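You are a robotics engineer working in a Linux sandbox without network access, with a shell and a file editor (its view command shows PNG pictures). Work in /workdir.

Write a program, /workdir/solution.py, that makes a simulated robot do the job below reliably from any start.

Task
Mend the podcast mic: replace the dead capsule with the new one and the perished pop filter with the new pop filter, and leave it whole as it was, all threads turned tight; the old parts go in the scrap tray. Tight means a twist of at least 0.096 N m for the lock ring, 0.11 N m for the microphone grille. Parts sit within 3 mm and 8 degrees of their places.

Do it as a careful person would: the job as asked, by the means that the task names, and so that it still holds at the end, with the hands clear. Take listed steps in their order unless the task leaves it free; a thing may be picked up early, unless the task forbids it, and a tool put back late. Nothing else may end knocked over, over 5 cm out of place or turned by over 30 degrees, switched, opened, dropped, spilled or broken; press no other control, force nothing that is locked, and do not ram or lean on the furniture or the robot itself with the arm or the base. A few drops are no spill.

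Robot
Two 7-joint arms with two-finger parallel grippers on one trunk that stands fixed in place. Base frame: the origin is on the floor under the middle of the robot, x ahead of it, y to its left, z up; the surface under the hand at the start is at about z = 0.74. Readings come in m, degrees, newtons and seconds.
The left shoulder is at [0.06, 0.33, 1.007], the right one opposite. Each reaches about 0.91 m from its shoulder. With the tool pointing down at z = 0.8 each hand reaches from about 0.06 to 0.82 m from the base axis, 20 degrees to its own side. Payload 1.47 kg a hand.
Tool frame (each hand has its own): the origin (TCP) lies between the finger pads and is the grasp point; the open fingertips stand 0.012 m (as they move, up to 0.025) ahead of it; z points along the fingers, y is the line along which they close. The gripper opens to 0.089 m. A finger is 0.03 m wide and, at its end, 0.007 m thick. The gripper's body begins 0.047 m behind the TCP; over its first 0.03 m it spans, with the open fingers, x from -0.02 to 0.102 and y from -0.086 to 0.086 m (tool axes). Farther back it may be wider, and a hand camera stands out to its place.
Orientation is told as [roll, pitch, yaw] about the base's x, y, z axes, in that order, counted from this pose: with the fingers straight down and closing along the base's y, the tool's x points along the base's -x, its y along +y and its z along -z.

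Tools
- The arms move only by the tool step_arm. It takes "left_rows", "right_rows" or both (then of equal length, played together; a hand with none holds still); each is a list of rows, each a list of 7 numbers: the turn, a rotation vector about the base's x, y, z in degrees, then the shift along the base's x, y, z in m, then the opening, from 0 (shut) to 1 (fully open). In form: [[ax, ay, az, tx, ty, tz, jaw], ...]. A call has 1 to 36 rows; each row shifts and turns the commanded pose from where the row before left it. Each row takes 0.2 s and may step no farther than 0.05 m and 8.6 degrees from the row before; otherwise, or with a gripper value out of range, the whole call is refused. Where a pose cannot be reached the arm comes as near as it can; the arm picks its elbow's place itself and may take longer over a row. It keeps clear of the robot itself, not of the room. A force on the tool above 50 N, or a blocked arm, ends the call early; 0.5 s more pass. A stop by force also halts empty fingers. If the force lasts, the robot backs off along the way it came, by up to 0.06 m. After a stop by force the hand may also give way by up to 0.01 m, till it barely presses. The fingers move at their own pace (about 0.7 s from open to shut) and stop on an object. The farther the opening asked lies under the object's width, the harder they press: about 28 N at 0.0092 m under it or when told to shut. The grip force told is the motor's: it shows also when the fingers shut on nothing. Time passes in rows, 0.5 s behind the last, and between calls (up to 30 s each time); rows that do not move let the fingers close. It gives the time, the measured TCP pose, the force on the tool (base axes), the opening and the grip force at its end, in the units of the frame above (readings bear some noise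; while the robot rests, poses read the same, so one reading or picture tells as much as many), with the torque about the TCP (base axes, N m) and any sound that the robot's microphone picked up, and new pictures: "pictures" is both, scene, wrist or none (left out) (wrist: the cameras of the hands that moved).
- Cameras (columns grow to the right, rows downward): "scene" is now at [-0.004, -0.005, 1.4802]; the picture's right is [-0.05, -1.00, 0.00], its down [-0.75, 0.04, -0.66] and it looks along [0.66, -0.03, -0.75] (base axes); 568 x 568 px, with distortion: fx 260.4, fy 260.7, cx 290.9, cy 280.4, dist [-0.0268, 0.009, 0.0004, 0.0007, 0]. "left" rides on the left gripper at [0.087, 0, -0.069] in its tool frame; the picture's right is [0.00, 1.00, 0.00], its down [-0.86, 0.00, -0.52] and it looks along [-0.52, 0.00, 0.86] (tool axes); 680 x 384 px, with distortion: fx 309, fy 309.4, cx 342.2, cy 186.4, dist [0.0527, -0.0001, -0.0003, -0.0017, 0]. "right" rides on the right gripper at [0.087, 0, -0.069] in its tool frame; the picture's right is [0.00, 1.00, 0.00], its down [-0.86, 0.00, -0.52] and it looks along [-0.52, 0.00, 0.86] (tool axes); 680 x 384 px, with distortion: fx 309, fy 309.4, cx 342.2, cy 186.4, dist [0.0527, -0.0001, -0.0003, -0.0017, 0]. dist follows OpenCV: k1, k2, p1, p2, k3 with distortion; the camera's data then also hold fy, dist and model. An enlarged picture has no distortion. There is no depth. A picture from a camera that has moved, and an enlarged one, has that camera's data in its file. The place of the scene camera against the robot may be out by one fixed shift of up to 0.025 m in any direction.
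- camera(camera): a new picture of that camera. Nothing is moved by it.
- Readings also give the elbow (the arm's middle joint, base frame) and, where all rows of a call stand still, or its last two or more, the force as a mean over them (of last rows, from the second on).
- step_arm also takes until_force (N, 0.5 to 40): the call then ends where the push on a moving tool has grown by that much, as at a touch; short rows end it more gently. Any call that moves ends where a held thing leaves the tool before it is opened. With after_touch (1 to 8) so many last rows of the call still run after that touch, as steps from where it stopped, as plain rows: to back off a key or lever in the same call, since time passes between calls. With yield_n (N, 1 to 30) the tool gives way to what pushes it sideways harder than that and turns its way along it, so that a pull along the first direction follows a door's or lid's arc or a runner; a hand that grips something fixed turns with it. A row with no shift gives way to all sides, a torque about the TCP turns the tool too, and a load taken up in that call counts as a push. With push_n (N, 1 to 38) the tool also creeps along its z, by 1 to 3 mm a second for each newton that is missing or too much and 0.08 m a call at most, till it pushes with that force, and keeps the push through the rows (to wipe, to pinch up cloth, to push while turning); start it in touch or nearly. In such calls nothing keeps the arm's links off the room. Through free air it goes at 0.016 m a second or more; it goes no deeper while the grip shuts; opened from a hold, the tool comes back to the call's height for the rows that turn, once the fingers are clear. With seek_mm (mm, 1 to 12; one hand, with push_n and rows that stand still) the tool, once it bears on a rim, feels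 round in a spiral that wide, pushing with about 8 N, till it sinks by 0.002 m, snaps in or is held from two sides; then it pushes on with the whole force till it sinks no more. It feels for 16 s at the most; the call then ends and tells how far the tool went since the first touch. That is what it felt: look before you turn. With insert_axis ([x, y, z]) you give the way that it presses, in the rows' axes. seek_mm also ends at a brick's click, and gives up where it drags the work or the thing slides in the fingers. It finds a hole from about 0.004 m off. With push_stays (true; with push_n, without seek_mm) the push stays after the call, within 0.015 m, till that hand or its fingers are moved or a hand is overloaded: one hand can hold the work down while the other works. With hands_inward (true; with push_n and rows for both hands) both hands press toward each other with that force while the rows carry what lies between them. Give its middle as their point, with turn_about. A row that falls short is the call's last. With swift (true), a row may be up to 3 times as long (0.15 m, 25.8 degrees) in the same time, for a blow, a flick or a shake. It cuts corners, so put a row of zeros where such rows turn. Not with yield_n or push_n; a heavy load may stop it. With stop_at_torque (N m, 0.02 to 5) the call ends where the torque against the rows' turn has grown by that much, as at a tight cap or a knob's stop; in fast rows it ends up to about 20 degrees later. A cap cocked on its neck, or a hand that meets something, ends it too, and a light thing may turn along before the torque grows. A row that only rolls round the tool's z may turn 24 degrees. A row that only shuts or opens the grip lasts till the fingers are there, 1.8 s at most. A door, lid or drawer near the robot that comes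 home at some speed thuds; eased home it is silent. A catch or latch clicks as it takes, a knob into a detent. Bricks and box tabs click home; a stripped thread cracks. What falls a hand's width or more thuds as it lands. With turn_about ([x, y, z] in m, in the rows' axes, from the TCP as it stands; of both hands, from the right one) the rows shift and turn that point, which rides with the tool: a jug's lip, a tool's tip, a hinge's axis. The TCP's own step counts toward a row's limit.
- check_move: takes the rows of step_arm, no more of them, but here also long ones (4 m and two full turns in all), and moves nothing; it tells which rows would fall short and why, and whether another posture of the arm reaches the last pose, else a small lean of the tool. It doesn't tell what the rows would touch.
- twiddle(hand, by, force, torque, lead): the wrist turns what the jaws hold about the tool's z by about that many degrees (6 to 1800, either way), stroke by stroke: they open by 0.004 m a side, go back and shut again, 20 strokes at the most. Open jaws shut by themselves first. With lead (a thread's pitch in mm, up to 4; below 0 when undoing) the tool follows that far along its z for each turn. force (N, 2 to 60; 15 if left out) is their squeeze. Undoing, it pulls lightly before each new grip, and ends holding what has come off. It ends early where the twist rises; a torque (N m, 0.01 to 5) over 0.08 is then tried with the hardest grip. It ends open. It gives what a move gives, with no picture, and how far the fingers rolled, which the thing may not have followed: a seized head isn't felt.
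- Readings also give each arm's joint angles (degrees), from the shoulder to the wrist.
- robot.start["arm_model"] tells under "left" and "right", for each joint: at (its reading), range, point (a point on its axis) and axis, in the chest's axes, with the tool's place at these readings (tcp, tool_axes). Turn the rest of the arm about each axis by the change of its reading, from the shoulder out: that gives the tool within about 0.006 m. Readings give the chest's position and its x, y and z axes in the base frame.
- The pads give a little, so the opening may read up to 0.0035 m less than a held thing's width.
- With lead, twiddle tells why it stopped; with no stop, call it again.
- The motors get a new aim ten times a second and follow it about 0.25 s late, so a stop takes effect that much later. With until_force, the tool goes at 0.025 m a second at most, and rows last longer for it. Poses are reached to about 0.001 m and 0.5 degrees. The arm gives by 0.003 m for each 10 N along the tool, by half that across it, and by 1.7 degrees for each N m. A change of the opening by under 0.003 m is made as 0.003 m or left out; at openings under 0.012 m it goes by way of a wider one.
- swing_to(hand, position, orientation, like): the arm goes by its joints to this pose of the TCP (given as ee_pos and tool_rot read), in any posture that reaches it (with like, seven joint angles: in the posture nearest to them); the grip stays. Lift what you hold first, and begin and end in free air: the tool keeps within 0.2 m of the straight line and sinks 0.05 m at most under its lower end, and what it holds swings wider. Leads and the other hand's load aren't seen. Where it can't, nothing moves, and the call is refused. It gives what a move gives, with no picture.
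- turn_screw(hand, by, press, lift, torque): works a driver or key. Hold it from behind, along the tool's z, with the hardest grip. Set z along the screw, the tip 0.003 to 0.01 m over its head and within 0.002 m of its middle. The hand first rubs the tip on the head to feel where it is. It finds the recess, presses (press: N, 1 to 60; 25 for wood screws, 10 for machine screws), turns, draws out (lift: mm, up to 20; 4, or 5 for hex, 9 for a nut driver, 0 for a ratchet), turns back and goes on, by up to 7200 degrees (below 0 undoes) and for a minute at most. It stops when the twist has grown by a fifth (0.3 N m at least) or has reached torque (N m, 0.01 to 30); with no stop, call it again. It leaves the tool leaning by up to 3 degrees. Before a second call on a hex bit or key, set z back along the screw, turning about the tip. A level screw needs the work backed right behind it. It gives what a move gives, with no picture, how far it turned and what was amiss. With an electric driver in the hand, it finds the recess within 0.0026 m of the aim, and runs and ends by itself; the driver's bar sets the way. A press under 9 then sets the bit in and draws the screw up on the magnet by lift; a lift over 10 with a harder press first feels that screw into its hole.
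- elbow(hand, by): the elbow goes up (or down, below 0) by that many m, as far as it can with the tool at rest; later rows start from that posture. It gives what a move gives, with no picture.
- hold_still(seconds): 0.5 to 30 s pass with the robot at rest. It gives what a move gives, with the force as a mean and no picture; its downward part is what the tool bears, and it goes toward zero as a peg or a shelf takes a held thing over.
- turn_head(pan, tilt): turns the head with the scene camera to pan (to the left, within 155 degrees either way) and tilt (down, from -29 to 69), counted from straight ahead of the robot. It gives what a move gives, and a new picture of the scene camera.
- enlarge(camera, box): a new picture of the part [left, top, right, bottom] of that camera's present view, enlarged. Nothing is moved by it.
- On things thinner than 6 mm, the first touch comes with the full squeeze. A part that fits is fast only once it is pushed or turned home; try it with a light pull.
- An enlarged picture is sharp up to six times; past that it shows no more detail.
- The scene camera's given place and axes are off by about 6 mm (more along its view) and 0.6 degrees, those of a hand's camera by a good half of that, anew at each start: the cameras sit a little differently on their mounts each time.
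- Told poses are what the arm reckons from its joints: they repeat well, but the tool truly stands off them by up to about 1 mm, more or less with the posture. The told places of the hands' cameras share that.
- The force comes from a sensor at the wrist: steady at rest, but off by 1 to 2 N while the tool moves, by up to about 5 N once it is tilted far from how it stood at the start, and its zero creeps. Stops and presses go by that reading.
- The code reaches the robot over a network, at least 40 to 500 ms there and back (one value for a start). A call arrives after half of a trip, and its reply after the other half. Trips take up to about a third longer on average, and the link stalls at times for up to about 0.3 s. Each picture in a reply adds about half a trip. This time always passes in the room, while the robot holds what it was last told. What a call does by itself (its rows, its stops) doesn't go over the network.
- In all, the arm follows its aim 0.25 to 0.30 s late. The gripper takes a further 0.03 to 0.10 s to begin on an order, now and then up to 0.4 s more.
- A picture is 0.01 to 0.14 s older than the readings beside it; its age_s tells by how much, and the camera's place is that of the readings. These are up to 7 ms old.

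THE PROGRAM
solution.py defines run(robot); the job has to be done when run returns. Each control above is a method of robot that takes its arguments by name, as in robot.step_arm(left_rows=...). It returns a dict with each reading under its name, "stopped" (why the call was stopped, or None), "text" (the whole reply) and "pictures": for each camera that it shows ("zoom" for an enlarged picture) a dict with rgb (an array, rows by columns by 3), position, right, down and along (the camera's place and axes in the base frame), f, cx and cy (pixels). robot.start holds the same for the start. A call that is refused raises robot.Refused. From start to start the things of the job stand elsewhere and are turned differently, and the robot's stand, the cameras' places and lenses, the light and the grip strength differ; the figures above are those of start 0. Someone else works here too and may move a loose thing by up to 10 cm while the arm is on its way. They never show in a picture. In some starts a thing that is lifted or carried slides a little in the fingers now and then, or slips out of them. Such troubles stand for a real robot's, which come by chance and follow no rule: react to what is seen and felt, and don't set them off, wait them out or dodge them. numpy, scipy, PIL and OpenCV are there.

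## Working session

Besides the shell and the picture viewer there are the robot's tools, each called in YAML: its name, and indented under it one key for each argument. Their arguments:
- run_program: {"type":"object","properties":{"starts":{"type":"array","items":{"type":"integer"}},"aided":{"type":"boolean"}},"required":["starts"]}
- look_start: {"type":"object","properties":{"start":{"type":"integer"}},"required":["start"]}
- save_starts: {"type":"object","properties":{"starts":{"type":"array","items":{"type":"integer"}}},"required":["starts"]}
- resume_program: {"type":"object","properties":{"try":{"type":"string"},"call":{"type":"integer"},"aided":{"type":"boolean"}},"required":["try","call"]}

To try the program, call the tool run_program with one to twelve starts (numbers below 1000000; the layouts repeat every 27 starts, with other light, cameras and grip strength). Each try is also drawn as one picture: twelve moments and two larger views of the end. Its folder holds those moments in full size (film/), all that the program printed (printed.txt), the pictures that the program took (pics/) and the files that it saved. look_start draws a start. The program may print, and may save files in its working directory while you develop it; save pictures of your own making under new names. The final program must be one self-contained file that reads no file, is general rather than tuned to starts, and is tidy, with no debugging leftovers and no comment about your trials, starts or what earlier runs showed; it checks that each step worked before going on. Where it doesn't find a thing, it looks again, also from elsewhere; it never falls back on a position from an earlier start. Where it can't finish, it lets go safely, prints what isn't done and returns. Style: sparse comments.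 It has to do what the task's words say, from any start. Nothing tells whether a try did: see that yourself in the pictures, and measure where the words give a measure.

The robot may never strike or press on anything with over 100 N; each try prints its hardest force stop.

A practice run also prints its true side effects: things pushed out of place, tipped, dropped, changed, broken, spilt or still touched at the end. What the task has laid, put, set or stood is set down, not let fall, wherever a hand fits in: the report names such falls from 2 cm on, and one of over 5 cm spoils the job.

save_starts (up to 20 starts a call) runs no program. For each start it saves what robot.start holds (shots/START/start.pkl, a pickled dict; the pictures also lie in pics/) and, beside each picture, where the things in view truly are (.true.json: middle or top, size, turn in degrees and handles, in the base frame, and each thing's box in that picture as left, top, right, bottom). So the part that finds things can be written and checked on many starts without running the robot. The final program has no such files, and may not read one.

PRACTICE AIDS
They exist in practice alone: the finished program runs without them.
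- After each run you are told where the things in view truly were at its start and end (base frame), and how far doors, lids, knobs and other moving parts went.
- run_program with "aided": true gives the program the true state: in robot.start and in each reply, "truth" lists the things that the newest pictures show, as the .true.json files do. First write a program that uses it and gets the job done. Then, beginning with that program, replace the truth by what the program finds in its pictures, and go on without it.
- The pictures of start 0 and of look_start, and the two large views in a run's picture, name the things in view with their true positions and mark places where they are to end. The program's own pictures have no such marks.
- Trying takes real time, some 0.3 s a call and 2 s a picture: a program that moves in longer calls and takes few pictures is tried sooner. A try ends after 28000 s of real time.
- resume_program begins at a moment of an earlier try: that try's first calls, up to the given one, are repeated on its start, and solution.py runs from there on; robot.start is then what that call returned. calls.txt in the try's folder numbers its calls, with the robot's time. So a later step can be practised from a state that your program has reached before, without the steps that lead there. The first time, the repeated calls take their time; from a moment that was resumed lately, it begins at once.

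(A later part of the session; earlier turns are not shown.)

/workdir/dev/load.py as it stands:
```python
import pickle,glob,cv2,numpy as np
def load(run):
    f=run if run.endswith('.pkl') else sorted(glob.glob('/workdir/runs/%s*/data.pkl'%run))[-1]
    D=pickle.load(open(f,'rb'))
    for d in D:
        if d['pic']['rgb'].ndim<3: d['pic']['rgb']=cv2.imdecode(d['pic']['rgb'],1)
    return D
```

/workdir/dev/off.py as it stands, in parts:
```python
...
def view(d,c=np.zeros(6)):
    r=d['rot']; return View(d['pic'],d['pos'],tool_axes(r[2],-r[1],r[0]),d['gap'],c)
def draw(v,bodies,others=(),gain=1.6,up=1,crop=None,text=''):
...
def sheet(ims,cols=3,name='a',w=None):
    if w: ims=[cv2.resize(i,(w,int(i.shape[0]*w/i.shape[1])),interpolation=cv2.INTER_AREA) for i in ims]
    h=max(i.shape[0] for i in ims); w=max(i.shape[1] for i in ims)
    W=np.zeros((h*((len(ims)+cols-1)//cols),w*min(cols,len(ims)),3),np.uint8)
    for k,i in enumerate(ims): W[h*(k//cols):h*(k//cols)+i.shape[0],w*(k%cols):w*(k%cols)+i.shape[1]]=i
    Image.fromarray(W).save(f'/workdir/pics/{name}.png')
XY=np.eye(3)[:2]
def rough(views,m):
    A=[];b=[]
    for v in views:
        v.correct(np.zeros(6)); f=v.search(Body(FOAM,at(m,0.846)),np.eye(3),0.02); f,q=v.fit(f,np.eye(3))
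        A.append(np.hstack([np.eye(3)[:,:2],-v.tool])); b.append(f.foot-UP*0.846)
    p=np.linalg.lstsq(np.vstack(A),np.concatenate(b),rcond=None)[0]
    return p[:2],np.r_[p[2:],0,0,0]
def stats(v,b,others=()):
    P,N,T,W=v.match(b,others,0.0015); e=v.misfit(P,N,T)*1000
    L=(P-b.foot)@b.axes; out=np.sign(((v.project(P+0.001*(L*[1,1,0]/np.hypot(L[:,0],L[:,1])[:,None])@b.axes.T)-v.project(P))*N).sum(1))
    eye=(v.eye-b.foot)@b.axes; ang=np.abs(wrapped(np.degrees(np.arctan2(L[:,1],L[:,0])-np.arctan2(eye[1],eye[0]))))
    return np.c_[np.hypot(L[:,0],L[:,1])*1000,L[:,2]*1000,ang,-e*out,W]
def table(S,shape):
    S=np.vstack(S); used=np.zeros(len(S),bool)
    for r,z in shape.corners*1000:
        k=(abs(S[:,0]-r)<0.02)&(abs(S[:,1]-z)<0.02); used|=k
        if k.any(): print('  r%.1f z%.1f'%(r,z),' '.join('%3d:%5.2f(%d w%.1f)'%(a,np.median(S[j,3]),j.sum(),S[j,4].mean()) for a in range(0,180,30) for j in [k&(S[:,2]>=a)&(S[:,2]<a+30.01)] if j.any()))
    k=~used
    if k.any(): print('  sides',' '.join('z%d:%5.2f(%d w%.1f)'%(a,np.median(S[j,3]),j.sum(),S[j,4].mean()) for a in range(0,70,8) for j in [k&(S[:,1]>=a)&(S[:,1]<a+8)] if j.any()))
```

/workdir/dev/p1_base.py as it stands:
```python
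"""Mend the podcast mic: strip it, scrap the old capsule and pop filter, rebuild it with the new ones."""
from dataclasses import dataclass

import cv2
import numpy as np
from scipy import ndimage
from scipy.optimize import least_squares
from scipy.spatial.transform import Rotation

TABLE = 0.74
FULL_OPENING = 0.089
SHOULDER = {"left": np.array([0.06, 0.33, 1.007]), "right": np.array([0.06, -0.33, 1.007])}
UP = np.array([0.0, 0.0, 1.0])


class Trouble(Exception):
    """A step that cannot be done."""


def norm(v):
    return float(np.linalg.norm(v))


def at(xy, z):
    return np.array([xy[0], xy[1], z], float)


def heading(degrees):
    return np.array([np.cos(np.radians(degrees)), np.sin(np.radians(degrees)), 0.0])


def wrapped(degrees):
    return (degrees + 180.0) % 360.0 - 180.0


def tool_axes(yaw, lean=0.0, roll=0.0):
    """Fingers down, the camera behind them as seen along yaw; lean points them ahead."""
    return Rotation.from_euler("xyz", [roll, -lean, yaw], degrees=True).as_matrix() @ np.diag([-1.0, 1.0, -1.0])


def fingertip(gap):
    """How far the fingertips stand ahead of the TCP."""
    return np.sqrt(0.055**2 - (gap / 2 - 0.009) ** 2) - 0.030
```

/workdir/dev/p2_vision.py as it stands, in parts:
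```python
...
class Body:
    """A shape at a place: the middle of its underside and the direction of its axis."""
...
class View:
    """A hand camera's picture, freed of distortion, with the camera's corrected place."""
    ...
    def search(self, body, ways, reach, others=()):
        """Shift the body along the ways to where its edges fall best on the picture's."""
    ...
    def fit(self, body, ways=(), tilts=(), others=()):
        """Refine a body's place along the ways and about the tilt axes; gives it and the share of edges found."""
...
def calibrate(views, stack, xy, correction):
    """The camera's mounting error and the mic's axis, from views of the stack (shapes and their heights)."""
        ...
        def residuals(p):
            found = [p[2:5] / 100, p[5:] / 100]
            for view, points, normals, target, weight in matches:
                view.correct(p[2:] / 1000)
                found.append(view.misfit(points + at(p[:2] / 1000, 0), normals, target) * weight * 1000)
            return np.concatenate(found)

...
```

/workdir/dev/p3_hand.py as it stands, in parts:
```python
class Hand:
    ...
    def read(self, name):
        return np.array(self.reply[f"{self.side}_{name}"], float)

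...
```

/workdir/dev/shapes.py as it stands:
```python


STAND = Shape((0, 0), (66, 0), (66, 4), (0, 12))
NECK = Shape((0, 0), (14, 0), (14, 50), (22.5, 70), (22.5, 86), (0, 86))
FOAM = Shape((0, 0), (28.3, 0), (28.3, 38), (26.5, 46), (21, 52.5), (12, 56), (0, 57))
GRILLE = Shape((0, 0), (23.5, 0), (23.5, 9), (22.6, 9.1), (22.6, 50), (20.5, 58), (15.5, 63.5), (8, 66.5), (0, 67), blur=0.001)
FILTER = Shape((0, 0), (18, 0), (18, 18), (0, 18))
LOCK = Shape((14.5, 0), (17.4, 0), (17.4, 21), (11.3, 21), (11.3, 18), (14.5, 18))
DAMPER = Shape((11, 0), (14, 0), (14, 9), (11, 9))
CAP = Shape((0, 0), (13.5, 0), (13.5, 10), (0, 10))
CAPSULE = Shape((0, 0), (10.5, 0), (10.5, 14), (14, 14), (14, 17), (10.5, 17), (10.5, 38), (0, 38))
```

```bash
cd /workdir; sed -i 's|found = \[p\[2:5\] / 100, p\[5:\] / 100\]|found = [p[2:5] / 50, p[5:] / 15]|' dev/p2_vision.py; sed -i 's/^FOAM = .*/FOAM = Shape((0, 0), (27.4, 0), (28.5, 2.5), (28.2, 38), (26.4, 46), (21, 52.5), (12, 56), (0, 57))/; s/^STAND = .*/STAND = Shape((0, 0), (66, 0), (66.1, 4), (0, 12))/' dev/shapes.py
cat > /tmp/t2.py <<'EOF'
exec(open('/workdir/dev/off.py').read())
ims=[]
D=load(f'022_start7'); m=np.array(D[0]['all']['podcast mic']['centre'][:2])
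V=[view(D[i]) for i in (6,8,10)]
xy,c=rough(V,m); xy,c,q=calibrate(V,[(STAND,TABLE),(NECK,TABLE),(FOAM,0.846)],xy,c); print(xy,c*1000)
for i,stack in ((20,[(GRILLE,.826)]),(28,[(FILTER,.865),(LOCK,.844)]),(36,[(LOCK,.844),(CAPSULE,.836)]),(44,[(DAMPER,.853),(CAPSULE,.836)])):
    v=view(D[i],c); mk=lambda xy:[Body(s,at(xy,z)) for s,z in stack]
    n=Body(NECK,at(xy,TABLE)); b=v.search(Body(STAND,at(xy,TABLE)),XY,0.006,mk(xy)+[n]); b,q=v.fit(b,XY,others=mk(xy)+[n]); print(i,(b.foot[:2]-xy)*1000,q)
    B=mk(b.foot[:2])
    for x in B:
        o=[y for y in B if y is not x]; f,q=v.fit(x,XY,others=o); f3,q3=v.fit(x,np.eye(3),others=o); print('  ',(f.foot-x.foot)*1000@v.tool,round(q,2),(f3.foot-x.foot)*1000@v.tool,round(q3,2)); table([stats(v,x,o)],x.shape)
    ims.append(draw(v,B+[b],[Body(NECK,b.foot)],gain=2,up=2)[:,330:1030])
sheet(ims,2)
EOF
python3 /tmp/t2.py
```

```text
[ 0.55 -0.04] [-10.69  -4.11  12.57   0.11  13.08  -0.94]
20 [0.98 1.77] 0.9714285714285714
   [-0.38 -0.73 -0.  ] 0.62 [ 1.29 -0.23 -4.83] 0.8
  r23.5 z0.0   0:-0.45(15 w0.9)  30: 0.33(14 w1.0)  60:-0.05(7 w0.9)
  r23.5 z9.0   0:-1.05(15 w1.0)  30:-0.72(14 w1.0)  60: 0.75(15 w1.0)  90: 1.59(1 w1.0)
  r22.6 z9.1   0:-0.15(14 w1.0)  30: 0.18(14 w0.9)  60: 1.09(10 w0.8)
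  r22.6 z50.0  60:-0.11(8 w0.6)  90:-0.58(4 w1.0)
  r20.5 z58.0  90: 1.36(9 w0.4) 120: 1.40(14 w0.2) 150: 1.42(12 w0.2)
  sides z0:-0.13(8 w1.0) z8: 1.20(10 w0.7) z16: 1.34(10 w1.0) z24: 1.19(8 w1.0) z32: 0.36(10 w0.6) z40:-0.77(10 w0.8) z48: 0.36(10 w1.0) z56: 0.88(2 w1.0)
28 [ 0.01 -2.15] 1.0
   [ 0.57  0.44 -0.  ] 0.55 [-1.6   0.86  5.75] 0.98
  r18.0 z0.0   0: 0.50(14 w1.0)  30: 0.28(16 w1.0)  60: 0.31(8 w1.0)
  r18.0 z18.0   0: 0.61(14 w0.8)  30:-0.06(16 w0.7)  60: 0.04(14 w0.8)  90:-0.31(14 w0.5) 120:-0.28(16 w0.3) 150: 0.06(14 w0.0)
  sides z0:-0.32(12 w1.0) z8:-0.32(12 w1.0) z16: 0.20(4 w0.8)
   [ 0.68  0.03 -0.  ] 0.81 [ 0.04 -0.02  1.96] 0.84
  r17.4 z0.0   0: 0.23(14 w0.7)  30: 0.14(16 w0.8)  60: 0.12(8 w0.9)
  sides z0: 0.02(12 w1.0) z8: 0.28(10 w1.0)
36 [-0.54 -2.33] 0.9751810113591487
   [ 0.39 -0.1   0.  ] 0.74 [-1.36 -0.06  4.58] 0.92
  r17.4 z0.0   0: 0.25(15 w0.7)  30: 0.11(14 w0.7)  60: 0.05(8 w0.9)
  r17.4 z21.0   0: 0.42(15 w1.0)  30: 0.28(14 w1.0)  60:-0.28(15 w1.0)  90:-0.98(15 w1.0) 120:-1.25(14 w0.9) 150:-0.03(15 w0.3)
  r11.3 z21.0   0: 0.23(10 w1.0)  30:-0.04(10 w1.0)  60:-0.29(9 w1.0)  90:-0.34(6 w0.8)
  r11.3 z18.0  60:-0.37(2 w1.0)  90:-0.10(6 w1.0)
  sides z0: 0.06(12 w1.0) z8: 0.20(14 w1.0) z16: 0.09(8 w1.0)
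   [0.88 0.05 0.01] 0.62 [ 3.12 -0.28 -3.37] 0.72
  r14.0 z17.0 120:-0.14(2 w1.0)
  r10.5 z38.0   0:-0.17(11 w0.1)  30: 0.71(11 w0.7)  60:-0.18(11 w0.8)  90:-0.09(11 w0.4) 120: 0.32(11 w1.0) 150:-0.63(11 w1.0)
  sides z16: 0.03(8 w1.0) z24: 0.29(16 w1.0) z32:-0.16(12 w0.8)
44 [-0.28 -2.25] 1.0
   [ 1.07 -0.49 -0.  ] 0.78 [-2.19 -0.07  8.  ] 0.99
  r11.0 z0.0  90:-0.19(4 w1.0)
  r14.0 z0.0   0: 0.90(15 w1.0)  30: 0.61(14 w1.0)  60:-0.17(10 w1.0)
  r14.0 z9.0   0: 0.40(15 w0.4)  30: 0.23(14 w0.8)  60:-0.33(15 w1.0)  90:-1.13(15 w0.7) 120:-1.16(3 w1.0)
  r11.0 z9.0   0: 1.14(12 w1.0)  30: 0.56(11 w1.0)  60:-0.34(12 w1.0)  90:-0.29(5 w1.0)
  sides z0:-0.32(16 w1.0) z8:-0.29(2 w1.0)
   [-0.21 -0.17  0.  ] 0.56 [-2.02 -0.02  7.28] 0.87
  r10.5 z0.0   0:-1.24(11 w0.6)  30:-0.34(11 w1.0)  60: 0.19(1 w1.0)
  r14.0 z14.0   0:-0.21(15 w1.0)  30: 0.14(14 w1.0)  60:-0.33(10 w1.0)
  r14.0 z17.0   0: 0.90(15 w1.0)  30: 0.61(14 w1.0)  60:-0.19(14 w1.0)
  r10.5 z17.0  60:-0.02(2 w1.0)
  r10.5 z38.0   0:-0.09(11 w0.2)  30:-0.15(11 w0.5)  60:-0.06(11 w1.0)  90:-0.93(11 w0.6) 120: 0.02(11 w0.0) 150: 0.22(11 w0.0)
  sides z8:-0.42(4 w1.0) z16:-0.18(12 w1.0) z24:-0.10(16 w1.0) z32:-0.13(12 w1.0)
```

View /workdir/pics/a.png

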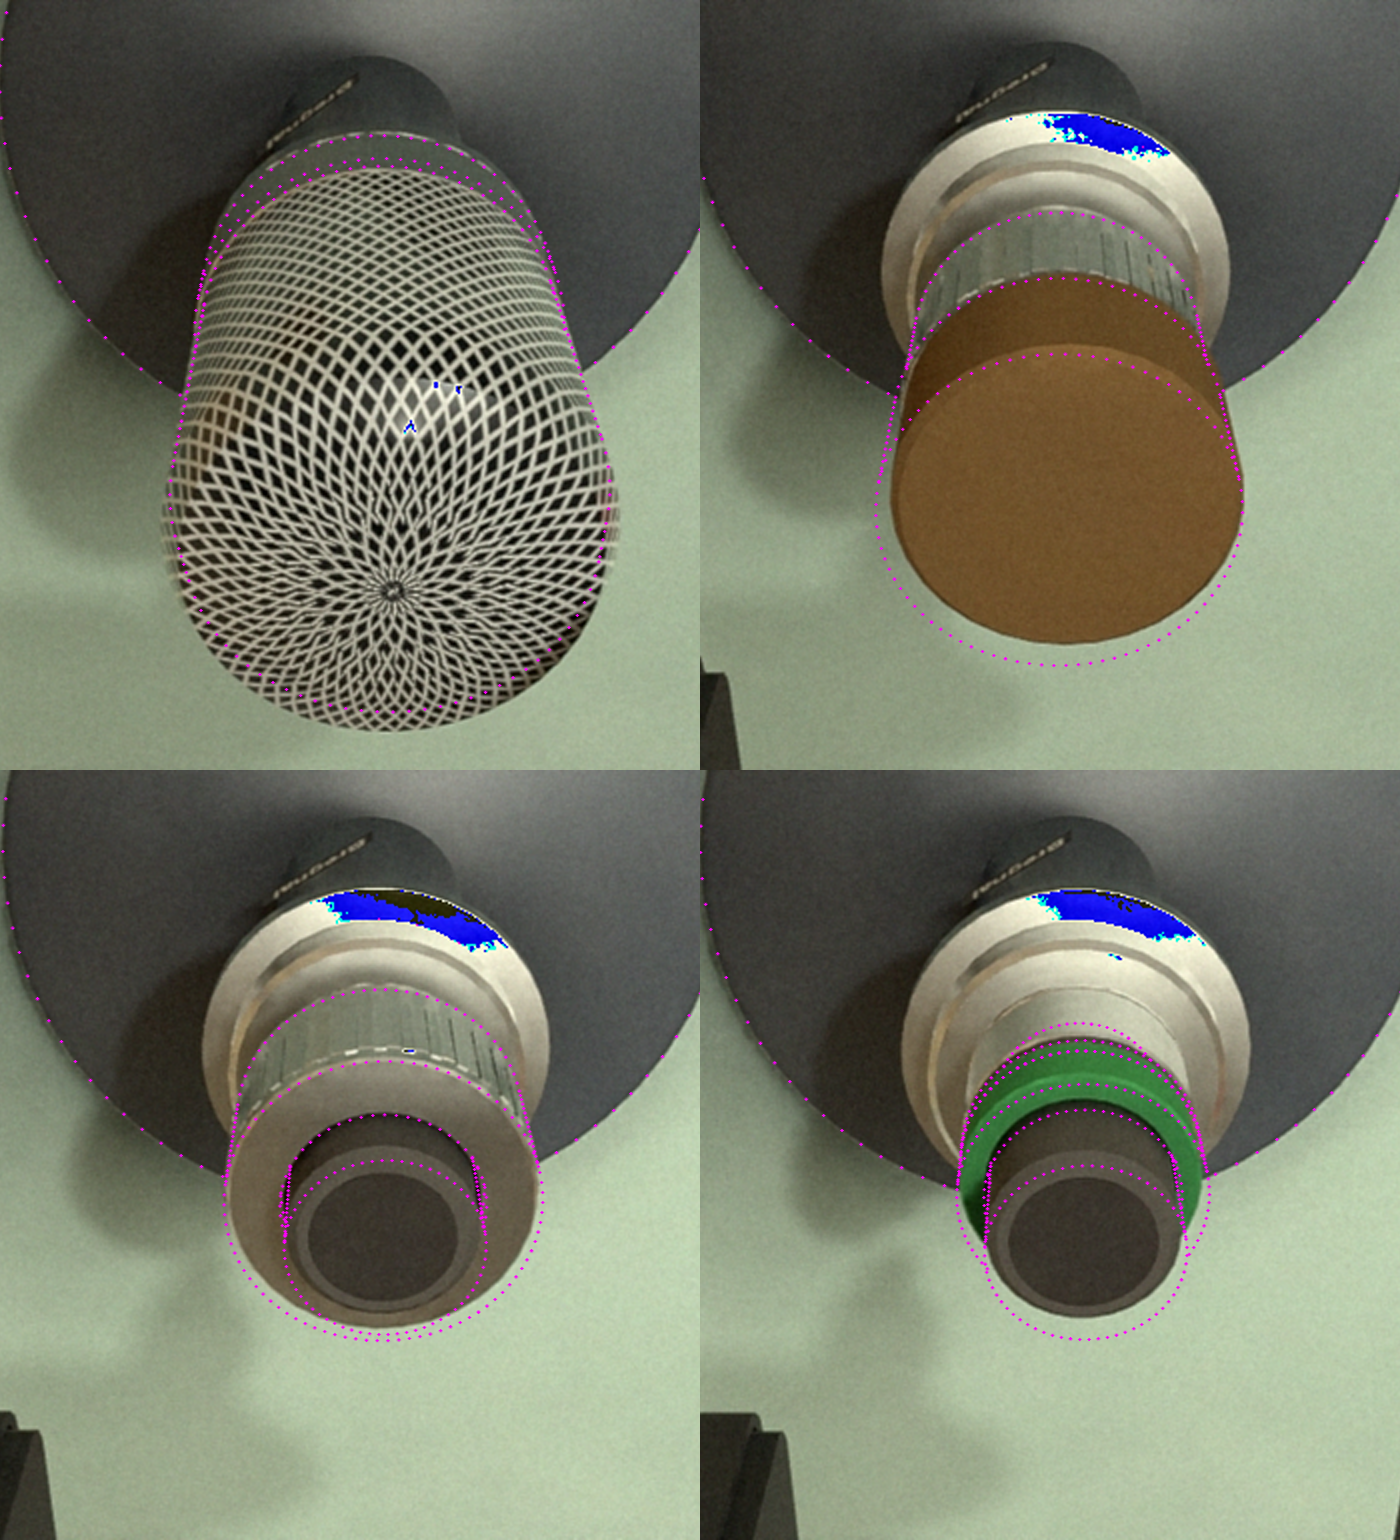

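```bash
cd /workdir; python3 - <<'EOF'
import pickle,numpy as np
S=pickle.load(open('shots/4/start.pkl','rb'))
for s in ('left','right'):
    M=S['arm_model'][s]; print(s,M.keys() if isinstance(M,dict) else '')
    for j in M['joints'] if 'joints' in M else M: print('  ',j)
print([k for k in S])
EOF
tail -3 runs/014_start4/printed.txt | cut -c1-600; sed -n '188,194p' runs/014_start4/calls.txt; ls runs/014_start4/pics | tail -5
```

```text
left dict_keys(['at', 'range', 'point', 'axis', 'slides', 'tcp', 'tool_axes'])
   at
   range
   point
   axis
   slides
   tcp
   tool_axes
right dict_keys(['at', 'range', 'point', 'axis', 'slides', 'tcp', 'tool_axes'])
   at
   range
   point
   axis
   slides
   tcp
   tool_axes
['stopped', 'text', 't', 'left_ee_pos', 'left_tool_rot', 'left_ft_force', 'left_moment', 'left_finger_gap', 'left_gripper_force', 'left_joint angles', 'left_elbow', 'right_ee_pos', 'right_tool_rot', 'right_ft_force', 'right_moment', 'right_finger_gap', 'right_gripper_force', 'right_joint angles', 'right_elbow', 'chest position', 'chest axes', 'head pan, tilt', 'pictures', 'arm_model']
    spares board [0.597, -0.279, 0.745] [0.32, 0.17, 0.011] -91.0 0 [0.74, 0.751] {}
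    fittings board [0.65, -0.12, 0.359] [0.2, 0.2, 0.018] -90.0 0 [0.35, 0.368] {}
    valve stand [0.65, 0.1, 0.359] [0.2, 0.2, 0.019] -90.0 0 [0.35, 0.369] {}
188 397.2 s camera
189 397.7 s enlarge
190 398.1 s camera
191 398.6 s enlarge
234_zoom.png
235_scene.json
235_scene.png
236_zoom.json
236_zoom.png
```

```bash
cd /workdir; python3 - <<'EOF'
import pickle,numpy as np
S=pickle.load(open('shots/4/start.pkl','rb'))
for s in ('left','right'):
    M=S['arm_model'][s]
    for k in M: print(s,k,np.round(M[k],3).tolist())
EOF
grep -E "capsule|ring|cap |filter|grille|foam|podcast mic" runs/014_start4/printed.txt | tail -12 | cut -c1-200
```

```text
left at [71.24, -25.33, -51.96, 117.74, -20.09, 79.07, -153.99]
left range [[-175.0, 175.0], [-116.0, 118.0], [-175.0, 175.0], [-3.0, 181.0], [-175.0, 175.0], [-95.0, 178.0], [-175.0, 175.0]]
left point [[0.06, 0.33, 0.0], [0.06, 0.33, 0.0], [0.02, 0.449, 0.265], [0.068, 0.434, 0.279], [0.394, 0.304, 0.286], [0.394, 0.304, 0.286], [0.463, 0.271, 0.189]]
left axis [[0.0, 0.0, -1.0], [0.947, 0.322, 0.0], [0.138, -0.405, -0.904], [0.355, 0.872, -0.337], [-0.883, 0.431, 0.187], [0.439, 0.898, 0.001], [-0.002, 0.0, 1.0]]
    podcast mic [0.617, 0.027, 0.795] [0.132, 0.132, 0.11] -50.0 0 [0.74, 0.85] {}
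    new capsule [0.57, -0.252, 0.765] [0.028, 0.028, 0.038] -18.0 0 [0.746, 0.784] {}
    damping ring [0.52, 0.061, 0.744] [0.028, 0.028, 0.009] -49.0 0 [0.74, 0.749] {}
    resonator cap [0.451, 0.021, 0.745] [0.027, 0.027, 0.01] -45.0 0 [0.74, 0.75] {}
    new pop filter [0.658, -0.184, 0.755] [0.036, 0.036, 0.018] 150.0 0 [0.746, 0.764] {}
    foam windshield [0.451, -0.081, 0.768] [0.058, 0.056, 0.057] -51.0 0 [0.74, 0.797] {}
    lock ring [0.52, -0.039, 0.75] [0.035, 0.035, 0.021] 15.0 0 [0.74, 0.761] {}
    microphone grille [0.452, -0.179, 0.773] [0.047, 0.047, 0.067] 45.0 0 [0.74, 0.807] {}
    dead capsule [0.53, 0.14, 0.759] [0.028, 0.028, 0.038] -46.0 0 [0.74, 0.778] {}
    perished pop filter [0.449, 0.101, 0.749] [0.036, 0.036, 0.018] -44.0 0 [0.74, 0.758] {}Traceback (most recent call last):
  File "<stdin>", line 5, in <module>
    return _wrapfunc(a, 'round', decimals=decimals, out=out)
    return _wrapit(obj, method, *args, **kwds)
    result = getattr(arr, method)(*args, **kwds)
numpy._core._exceptions._UFuncOutputCastingError: Cannot cast ufunc 'multiply' output from dtype('float64') to dtype('bool') with casting rule 'same_kind'
```

```bash
cd /workdir; cat > dev/p3_hand.py <<'EOF'


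class Hand:
    """One arm. It keeps track of the commanded pose, from which the rows are counted."""

    def __init__(self, robot, side):
        self.robot, self.side = robot, side
        self.sign = 1 if side == "left" else -1
        self.reply = robot.start
        self.opening = self.gap
        self.correction = np.zeros(6)
        self.take_bearings()

    def read(self, name):
        return np.array(self.reply[f"{self.side}_{name}"], float)

    @property
    def position(self):
        return self.read("ee_pos")

    @property
    def axes(self):
        roll, pitch, yaw = self.read("tool_rot")
        return tool_axes(yaw, -pitch, roll)

    @property
    def gap(self):
        return float(self.read("finger_gap"))

    def take_bearings(self):
        _, pitch, yaw = self.read("tool_rot")
        self.aim, self.aim_axes, self.readings = self.position, self.axes, 1
        self.yaw, self.lean = self.nearest_yaw(yaw, self.aim, 360), -float(np.round(pitch))

    def azimuth(self, point):
        d = point[:2] - SHOULDER[self.side][:2]
        return float(np.degrees(np.arctan2(d[1], d[0])))

    def yaw_at(self, point, turn=0.0):
        """The yaw that lies `turn` degrees (0 to 310) from the near end of the wrist's range."""
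        return self.azimuth(point) + self.sign * (turn + 15)

    def nearest_yaw(self, yaw, point, period=180):
        first = self.yaw_at(point, -25)
        return first + self.sign * (self.sign * (yaw - first) % period)

    def spare_reach(self, point, yaw=0.0, lean=0.0):
        z = tool_axes(yaw, lean)[:, 2]
        to_flange = point - 0.247 * z - SHOULDER[self.side]
        aside = to_flange - (to_flange @ z) * z
        return 0.641 - norm(to_flange - 0.076 * aside / norm(aside))

    def call(self, control, **arguments):
        self.reply = {**self.reply, **getattr(self.robot, control)(**arguments)}
        return self.reply["stopped"]

    def play(self, rows, **options):
        for first in range(0, len(rows), 36):
            part = [[float(v) for v in row] for row in rows[first:first + 36]]
            if self.call("step_arm", **{f"{self.side}_rows": part}, **options):
                break
        return self.reply["stopped"]

    def row(self, turn=(0, 0, 0), shift=(0, 0, 0)):
        return [*turn, *shift, min(1.0, max(0.0, self.opening / FULL_OPENING))]

    def turn_to(self, axes):
        turn = Rotation.from_matrix(axes @ self.aim_axes.T).as_rotvec(degrees=True)
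        self.aim_axes = axes
        return turn

    def rows_to(self, point, yaw, lean, step):
        only_roll = abs(lean) + abs(self.lean) < 0.01 and norm(point - self.aim) < 0.003
        angle = np.hypot(yaw - self.yaw, lean - self.lean)
        count = int(max(1, np.ceil(norm(point - self.aim) / step), np.ceil(angle / (23.5 if only_roll else 8))))
        rows, origin = [], self.aim
        for share in np.arange(1, count + 1) / count:
            shift = np.round(origin + share * (point - origin) - self.aim, 4)  # rows count in tenths of a mm
            axes = tool_axes(self.yaw + share * (yaw - self.yaw), self.lean + share * (lean - self.lean))
            rows.append(self.row(self.turn_to(axes), shift))
            self.aim = self.aim + shift
        self.yaw, self.lean = yaw, lean
        return rows

    def trim(self):
        """Rows that take out what the orientation has drifted."""
        turn = self.turn_to(tool_axes(self.yaw, self.lean))
        count = int(np.ceil(norm(turn) / 8)) if norm(turn) > 0.005 else 0
        return [self.row(turn / max(count, 1))] * count

    def move(self, *points, yaw=None, lean=None, step=0.035, settle=0, **options):
        """Go through the points; the turn is made on the longest leg. Tells why it stopped, if it did."""
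        points = [np.array(p, float) for p in points] or [self.aim]
        longest = np.argmax([norm((b - a)[:2]) for a, b in zip([self.aim] + points, points)])
        rows = self.trim()
        for i, point in enumerate(points):
            rows += self.rows_to(point, yaw if i == longest and yaw is not None else self.yaw,
                                 lean if i == longest and lean is not None else self.lean, step)
        stopped = self.play(rows + [self.row()] * settle, **options)
        if stopped or norm(self.position - self.aim) > 0.005:
            self.restart()
        return stopped

    def restart(self):
        """After a stop the rows count from where the tool is."""
        self.yaw += wrapped(self.read("tool_rot")[2] - self.yaw)
        self.aim, self.aim_axes, self.readings = self.position, self.axes, 0

    def go(self, *points, **how):
        """A move through free air that has to arrive."""
        goal = np.array(points[-1] if points else self.aim, float)
        stopped = self.move(*points, **how)
        if not stopped and norm(self.position - goal) > 0.005:
            stopped = self.move(goal, **how)
        if stopped or norm(self.position - goal) > 0.005:
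            raise Trouble(f"the {self.side} hand did not get to {np.round(goal, 3)}")
        self.readings += 1
        gain = max(0.1, 1 / (self.readings + 0.3))
        self.aim = self.aim + gain * (self.position - self.aim)
        if self.readings < 6:
            drift = Rotation.from_matrix(self.axes @ self.aim_axes.T).as_rotvec() * [1, 1, 0]
            self.aim_axes = Rotation.from_rotvec(gain * drift).as_matrix() @ self.aim_axes

    def lower(self, z, force, xy=None):
        """Go down to z by feel; tells whether something was touched."""
        return bool(self.move(at(self.aim if xy is None else xy, z), step=0.005, until_force=force))

    def jaws(self, opening, settle=0):
        self.opening = opening
        self.play([self.row()] * (1 + settle))

    def view(self, picture):
        return View(self.reply["pictures"][picture], self.position, self.axes, self.gap, self.correction)

    def look(self):
        self.call("camera", camera=self.side)
        return self.view(self.side)

    def zoom(self, point, radius):
        """An enlarged picture of what lies within radius of a point."""
        lens = self.robot.start["pictures"][self.side]
        height, width = lens["rgb"].shape[:2]
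        x, y, z = CAMERA_AXES @ ((point - self.position) @ self.axes - CAMERA - self.correction[:3])
        middle = np.array([lens["cx"], lens["cy"]]) + lens["f"] * np.array([x, y]) / max(z, 0.03)
        half = np.clip(lens["f"] * radius / max(z, 0.03), 32, height / 2) * np.array([width / height, 1])
        middle = np.clip(middle, half, [width, height] - half)
        self.call("enlarge", camera=self.side, box=[int(v) for v in (*(middle - half), *(middle + half))])
        return self.view("zoom")
EOF
python3 - <<'EOF'
s=open('/workdir/dev/p1_base.py').read()
s=s.replace('UP = np.array([0.0, 0.0, 1.0])\n','''CAMERA = np.array([0.087, 0.0, -0.069])
CAMERA_AXES = np.array([[0.0, 1.0, 0.0], [-0.855, 0.0, -0.519], [-0.519, 0.0, 0.855]])
UP = np.array([0.0, 0.0, 1.0])
''')
open('/workdir/dev/p1_base.py','w').write(s)
EOF
cat > dev/mk2.sh <<'EOF'
#!/bin/sh
# base+vision+shapes+hand + stdin + debug
cd /workdir; (cat dev/p1_base.py dev/p2_vision.py dev/shapes.py dev/p3_hand.py; cat; cat dev/debug.py) > solution.py; python3 -m py_compile solution.py
EOF
chmod +x dev/mk2.sh; dev/mk2.sh <<'EOF'


def run(robot):
    h=Hand(robot,'right'); l=Hand(robot,'left'); m=np.array([0.617,0.027]); print(h.aim,h.yaw,l.aim)
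    h.opening=0.089; h.go(at(h.aim,0.95))
    def shot(tag,p,r):
        h.zoom(p,r); robot.data[-1]['tag']=tag
    for z,turn in ((0.95,0),(0.95,90),(0.95,180),(0.95,270),(0.89,180),(0.89,90),(0.89,0),(1.05,0)):
        h.go(at(m,z),yaw=h.yaw_at(m,turn),settle=2); shot('mic',at(m,0.79),0.085 if z>0.9 else 0.07)
    def side(tag,p,d,r,lean=25):
        y=h.yaw_at(p); A=tool_axes(y,lean); t=p-A@(CAMERA+d*CAMERA_AXES[2])
        h.go(at(h.aim,max(h.aim[2],0.9)),at(t,max(t[2],0.9)),t,yaw=y,lean=lean,settle=2); shot(tag,p,r)
    side('mic',at(m,0.80),0.22,0.085,35)
    for n,p,r in (('old capsule',(0.53,0.14,0.759),.03),('damper',(0.52,0.061,0.744),.025),('old filter',(0.449,0.101,0.749),.03),('cap',(0.451,0.021,0.745),.025),('lock',(0.52,-0.039,0.75),.03),('foam',(0.451,-0.081,0.768),.05),('grille',(0.452,-0.179,0.773),.05),('new capsule',(0.57,-0.252,0.765),.03),('new filter',(0.658,-0.184,0.755),.03)):
        p=np.array(p); side(n,p,0.21,r)
        h.go(at(p,0.93),yaw=h.yaw_at(p),lean=0,settle=2); shot(n,p,r)
        h.go(at(p,0.84),settle=2); shot(n,p,r); h.look(); robot.data[-1]['tag']='wide '+n
        h.go(at(p,0.86),yaw=h.yaw_at(p,90),settle=2); shot(n,p,r)
    for x,y in ((0.45,0.0),(0.45,-0.2)):
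        h.go([x,y,1.0],yaw=h.yaw_at(np.array([x,y])),settle=2); h.look(); robot.data[-1]['tag']='wide'
EOF
```

```text
(no output)
```

resume_program:
  try: "014_start4"
  call: 191
  aided: true

```text
start 4: the program ran to its end; ended at 402 s after 2 calls; force stops 0; side effects: none; picture: runs/025_start4/film.png
truly, at the start (base frame, m): podcast mic middle [0.617, 0.027, 0.795], turned -50.0 degrees; new capsule middle [0.57, -0.252, 0.765], turned -18.0 degrees; new pop filter middle [0.658, -0.184, 0.755], turned 150.0 degrees; foam windshield middle [0.617, 0.027, 0.875], turned -50.0 degrees; microphone grille middle [0.617, 0.027, 0.86], turned -50.0 degrees; scrap top [0.613, 0.298, 0.744], turned -123.0 degrees; scrap tray middle [0.613, 0.298, 0.752], turned -123.0 degrees; spares board middle [0.597, -0.279, 0.745], turned -91.0 degrees
truly, at the end (base frame, m): podcast mic middle [0.617, 0.027, 0.795], turned -50.0 degrees; new capsule middle [0.57, -0.252, 0.765], turned -18.0 degrees; damping ring middle [0.52, 0.061, 0.744], turned -49.0 degrees; resonator cap middle [0.451, 0.021, 0.745], turned -45.0 degrees; new pop filter middle [0.658, -0.184, 0.755], turned 150.0 degrees; foam windshield middle [0.451, -0.081, 0.768], turned -51.0 degrees; lock ring middle [0.52, -0.039, 0.75], turned 15.0 degrees; microphone grille middle [0.452, -0.179, 0.773], turned 45.0 degrees; dead capsule middle [0.529, 0.14, 0.759], turned -49.0 degrees; perished pop filter middle [0.449, 0.101, 0.749], turned -44.0 degrees; scrap top [0.613, 0.298, 0.744], turned -123.0 degrees; microphone leaflet middle [0.887, 0.017, 0.873], turned -100.0 degrees; scrap tray middle [0.613, 0.298, 0.752], turned -123.0 degrees; spares board middle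 [0.597, -0.279, 0.745], turned -91.0 degrees
[0.6169 0.0277 0.8973] -0.20000000000000284 [0.4637 0.271  1.0464]
Traceback (most recent call last):
  File "solution.py", line 511, in run
    _run(SPY)
    ~~~~^^^^^
  File "solution.py", line 448, in run
    h.go(at(m,z),yaw=h.yaw_at(m,turn),settle=2); shot('mic',at(m,0.79),0.085 if z>0.9 else 0.07)
                                                 ~~~~^^^^^^^^^^^^^^^^^^^^^^^^^^^^^^^^^^^^^^^^^^^
  File "solution.py", line 446, in shot
    h.zoom(p,r); robot.data[-1]['tag']=tag
    ~~~~~~^^^^^
  File "solution.py", line 432, in zoom
    lens = self.robot.start["pictures"][self.side]
           ~~~~~~~~~~~~~~~~~~~~~~~~~~~~^^^^^^^^^^^
KeyError: 'right'

t 402 calls 3 cpu 0
```

```bash
cd /workdir; python3 - <<'EOF'
for f in ('solution.py','dev/p3_hand.py'):
    s=open(f).read()
    s=s.replace('''        self.reply = robot.start
        self.opening''','''        self.reply = {**robot.start, **robot.camera(camera=side)}
        self.lens = self.reply["pictures"][side]
        self.opening''').replace('lens = self.robot.start["pictures"][self.side]','lens = self.lens')
    open(f,'w').write(s)
EOF
```

```text
(no output)
```

resume_program:
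  try: "014_start4"
  call: 191
  aided: true

```text
start 4: the program ran to its end; ended at 562 s after 106 calls; force stops 0; side effects: none; picture: runs/026_start4/film.png
truly, at the start (base frame, m): podcast mic middle [0.617, 0.027, 0.795], turned -50.0 degrees; new capsule middle [0.57, -0.252, 0.765], turned -18.0 degrees; new pop filter middle [0.658, -0.184, 0.755], turned 150.0 degrees; foam windshield middle [0.617, 0.027, 0.875], turned -50.0 degrees; microphone grille middle [0.617, 0.027, 0.86], turned -50.0 degrees; scrap top [0.613, 0.298, 0.744], turned -123.0 degrees; scrap tray middle [0.613, 0.298, 0.752], turned -123.0 degrees; spares board middle [0.597, -0.279, 0.745], turned -91.0 degrees
truly, at the end (base frame, m): podcast mic middle [0.617, 0.027, 0.795], turned -50.0 degrees; new capsule middle [0.57, -0.252, 0.765], turned -18.0 degrees; damping ring middle [0.52, 0.061, 0.744], turned -49.0 degrees; resonator cap middle [0.451, 0.021, 0.745], turned -45.0 degrees; new pop filter middle [0.658, -0.184, 0.755], turned 150.0 degrees; foam windshield middle [0.451, -0.081, 0.768], turned -51.0 degrees; lock ring middle [0.52, -0.039, 0.75], turned 15.0 degrees; microphone grille middle [0.452, -0.179, 0.773], turned 45.0 degrees; dead capsule middle [0.529, 0.14, 0.759], turned -49.0 degrees; perished pop filter middle [0.449, 0.101, 0.749], turned -44.0 degrees; scrap top [0.613, 0.298, 0.744], turned -123.0 degrees; spares board middle [0.597, -0.279, 0.745], turned -91.0 degrees; scrap tray middle [0.613, 0.298, 0.752], turned -123.0 degrees
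[0.6169 0.0277 0.8973] -0.20000000000000284 [0.4637 0.271  1.0464]
t 561 calls 107 cpu 2
```

```bash
cd /workdir; cat > /tmp/t3.py <<'EOF'
exec(open('/workdir/dev/off.py').read())
D=load('026'); print([(i,d['tag']) for i,d in enumerate(D)])
ims=[]
last=None
for i,d in enumerate(D):
    if d['tag'] in ('old capsule','damper','old filter','cap','lock','foam','grille','new capsule','new filter') and d['tag']!=last or i==10:
        im=np.clip(d['pic']['rgb']*1.6,0,255).astype(np.uint8)[:,110:570]; ims.append(im); last=d['tag']
sheet(ims,4)
EOF
python3 /tmp/t3.py; sed -n '4,40p' runs/026_start4/log.txt | grep step_arm | sed 's/step_arm//; s/ F\[.*gap/ gap/; s/@.*//'
```

```text
[(0, '__init__ zoom'), (1, '__init__ right'), (2, '__init__ left'), (3, 'mic'), (4, 'mic'), (5, 'mic'), (6, 'mic'), (7, 'mic'), (8, 'mic'), (9, 'mic'), (10, 'mic'), (11, 'mic'), (12, 'old capsule'), (13, 'old capsule'), (14, 'old capsule'), (15, 'wide old capsule'), (16, 'old capsule'), (17, 'damper'), (18, 'damper'), (19, 'damper'), (20, 'wide damper'), (21, 'damper'), (22, 'old filter'), (23, 'old filter'), (24, 'old filter'), (25, 'wide old filter'), (26, 'old filter'), (27, 'cap'), (28, 'cap'), (29, 'cap'), (30, 'wide cap'), (31, 'cap'), (32, 'lock'), (33, 'lock'), (34, 'lock'), (35, 'wide lock'), (36, 'lock'), (37, 'foam'), (38, 'foam'), (39, 'foam'), (40, 'wide foam'), (41, 'foam'), (42, 'grille'), (43, 'grille'), (44, 'grille'), (45, 'wide grille'), (46, 'grille'), (47, 'new capsule'), (48, 'new capsule'), (49, 'new capsule'), (50, 'wide new capsule'), (51, 'new capsule'), (52, 'new filter'), (53, 'new filter'), (54, 'new filter'), (55, 'wide new filter'), (56, 'new filter'), (57, 'wide'), (58, 'wide')]
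3 401.4  R n3 turn[-0.2,-0.1,0.0] shift[0.0,0.0,52.7] jaw0.0890 -> p[0.6175,0.0278,0.9504] r[-0.1,-0.1,-0.2] gap0.0888 g0.1 j[14,46,34,59,-24,81,-136] 
4 403.0  R n4 turn[0.0,0.0,17.9] shift[-0.2,-0.7,-0.2] jaw0.0890 -> p[0.6166,0.0272,0.9502] r[-0.1,-0.1,17.8] gap0.0888 g0.1 j[13,46,37,59,-26,82,-154] 
6 405.8  R n7 turn[0.0,0.0,-90.0] shift[0.1,-0.1,0.0] jaw0.0890 -> p[0.6175,0.0264,0.9499] r[-0.2,-0.1,-72.2] gap0.0888 g0.1 j[20,44,22,59,-15,80,-68] 
8 408.4  R n7 turn[0.0,-0.0,-90.0] shift[-0.1,0.1,0.0] jaw0.0890 -> p[0.6174,0.0269,0.9499] r[0.0,-0.1,-162.3] gap0.0888 g0.0 j[29,42,7,60,-5,79,17] 
10 411.1  R n7 turn[0.0,-0.0,-90.0] shift[-0.1,0.1,0.0] jaw0.0890 -> p[0.6168,0.0268,0.9496] r[0.0,-0.2,107.9] gap0.0888 g0.0 j[37,42,-8,60,6,78,102] 
12 415.2  R n14 turn[0.0,0.0,90.0] shift[0.1,0.0,-59.9] jaw0.0890 -> p[0.6173,0.027,0.8898] r[0.1,-0.1,-162.1] gap0.0888 g0.1 j[28,43,7,68,-6,70,17] 
14 417.6  R n6 turn[0.0,0.0,90.0] shift[-0.1,0.0,0.0] jaw0.0890 -> p[0.617,0.0271,0.8898] r[0.2,0.0,-72.3] gap0.0888 g0.2 j[18,45,23,68,-17,70,-67] 
16 420.1  R n6 turn[0.0,0.0,90.0] shift[0.0,0.0,0.0] jaw0.0890 -> p[0.6171,0.0275,0.8902] r[-0.2,-0.2,17.5] gap0.0888 g0.1 j[10,48,38,67,-29,73,-151] 
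18 424.1  R n7 turn[0.0,0.0,0.0] shift[0.0,-0.1,160.0] jaw0.0890 -> p[0.616,0.0252,1.0513] r[0.3,-1.0,17.7] gap0.0888 g0.0 j[22,60,69,21,-60,110,-155] 
20 427.8  R n10 turn[10.6,-33.4,-0.0] shift[-86.2,-27.3,-168.2] jaw0.0890 -> p[0.5294,-0.0023,0.8823] r[0.4,-36.1,17.6] gap0.0888 g0.0 j[-35,41,78,125,-94,43,-96] 
22 430.8  R n9 turn[-4.0,9.1,12.3] shift[-58.3,107.4,-32.1] jaw0.0890 -> p[0.4706,0.1058,0.8502] r[0.0,-26.0,30.4] gap0.0888 g0.2 j[-14,50,73,114,-84,50,-110] 
24 433.3  R n6 turn[-12.5,21.7,0.0] shift[57.9,33.4,80.1] jaw0.0890 -> p[0.5291,0.1393,0.9309] r[0.2,-1.1,30.1] gap0.0888 g0.0 j[12,60,70,61,-55,88,-142] 
26 435.6  R n5 turn[0.0,0.0,0.0] shift[0.1,0.1,-90.1] jaw0.0890 -> p[0.5291,0.1381,0.8406] r[0.1,-1.2,30.1] gap0.0888 g0.0 j[9,66,68,70,-60,79,-139] 
29 440.1  R n14 turn[0.0,0.0,-90.0] shift[0.1,0.1,20.0] jaw0.0890 -> p[0.5294,0.1388,0.8606] r[0.1,-1.3,-59.6] gap0.0888 g0.1 j[14,60,58,66,-50,78,-53] 
31 445.1  R n18 turn[-6.8,-21.7,85.4] shift[-70.2,-107.4,-25.2] jaw0.0890 -> p[0.4584,0.0317,0.835] r[0.3,-26.1,25.5] gap0.0888 g0.0 j[-27,43,75,127,-86,43,-103] 
33 447.5  R n6 turn[-10.7,22.6,0.0] shift[60.4,28.6,95.1] jaw0.0890 -> p[0.5195,0.0598,0.9305] r[0.5,-1.2,25.5] gap0.0888 g0.1 j[-8,52,75,85,-51,81,-137] 
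35 449.8  R n5 turn[0.0,0.0,0.0] shift[0.0,0.2,-90.1] jaw0.0890 -> p[0.5197,0.0601,0.8399] r[0.4,-1.3,25.5] gap0.0888 g0.0 j[-8,59,70,91,-58,72,-134] 
38 454.3  R n14 turn[0.0,0.0,-90.0] shift[0.1,0.0,20.0] jaw0.0890 -> p[0.5194,0.0599,0.8608] r[0.2,-1.3,-64.6] gap0.0888 g0.0 j[-2,48,60,89,-45,69,-49] 
```

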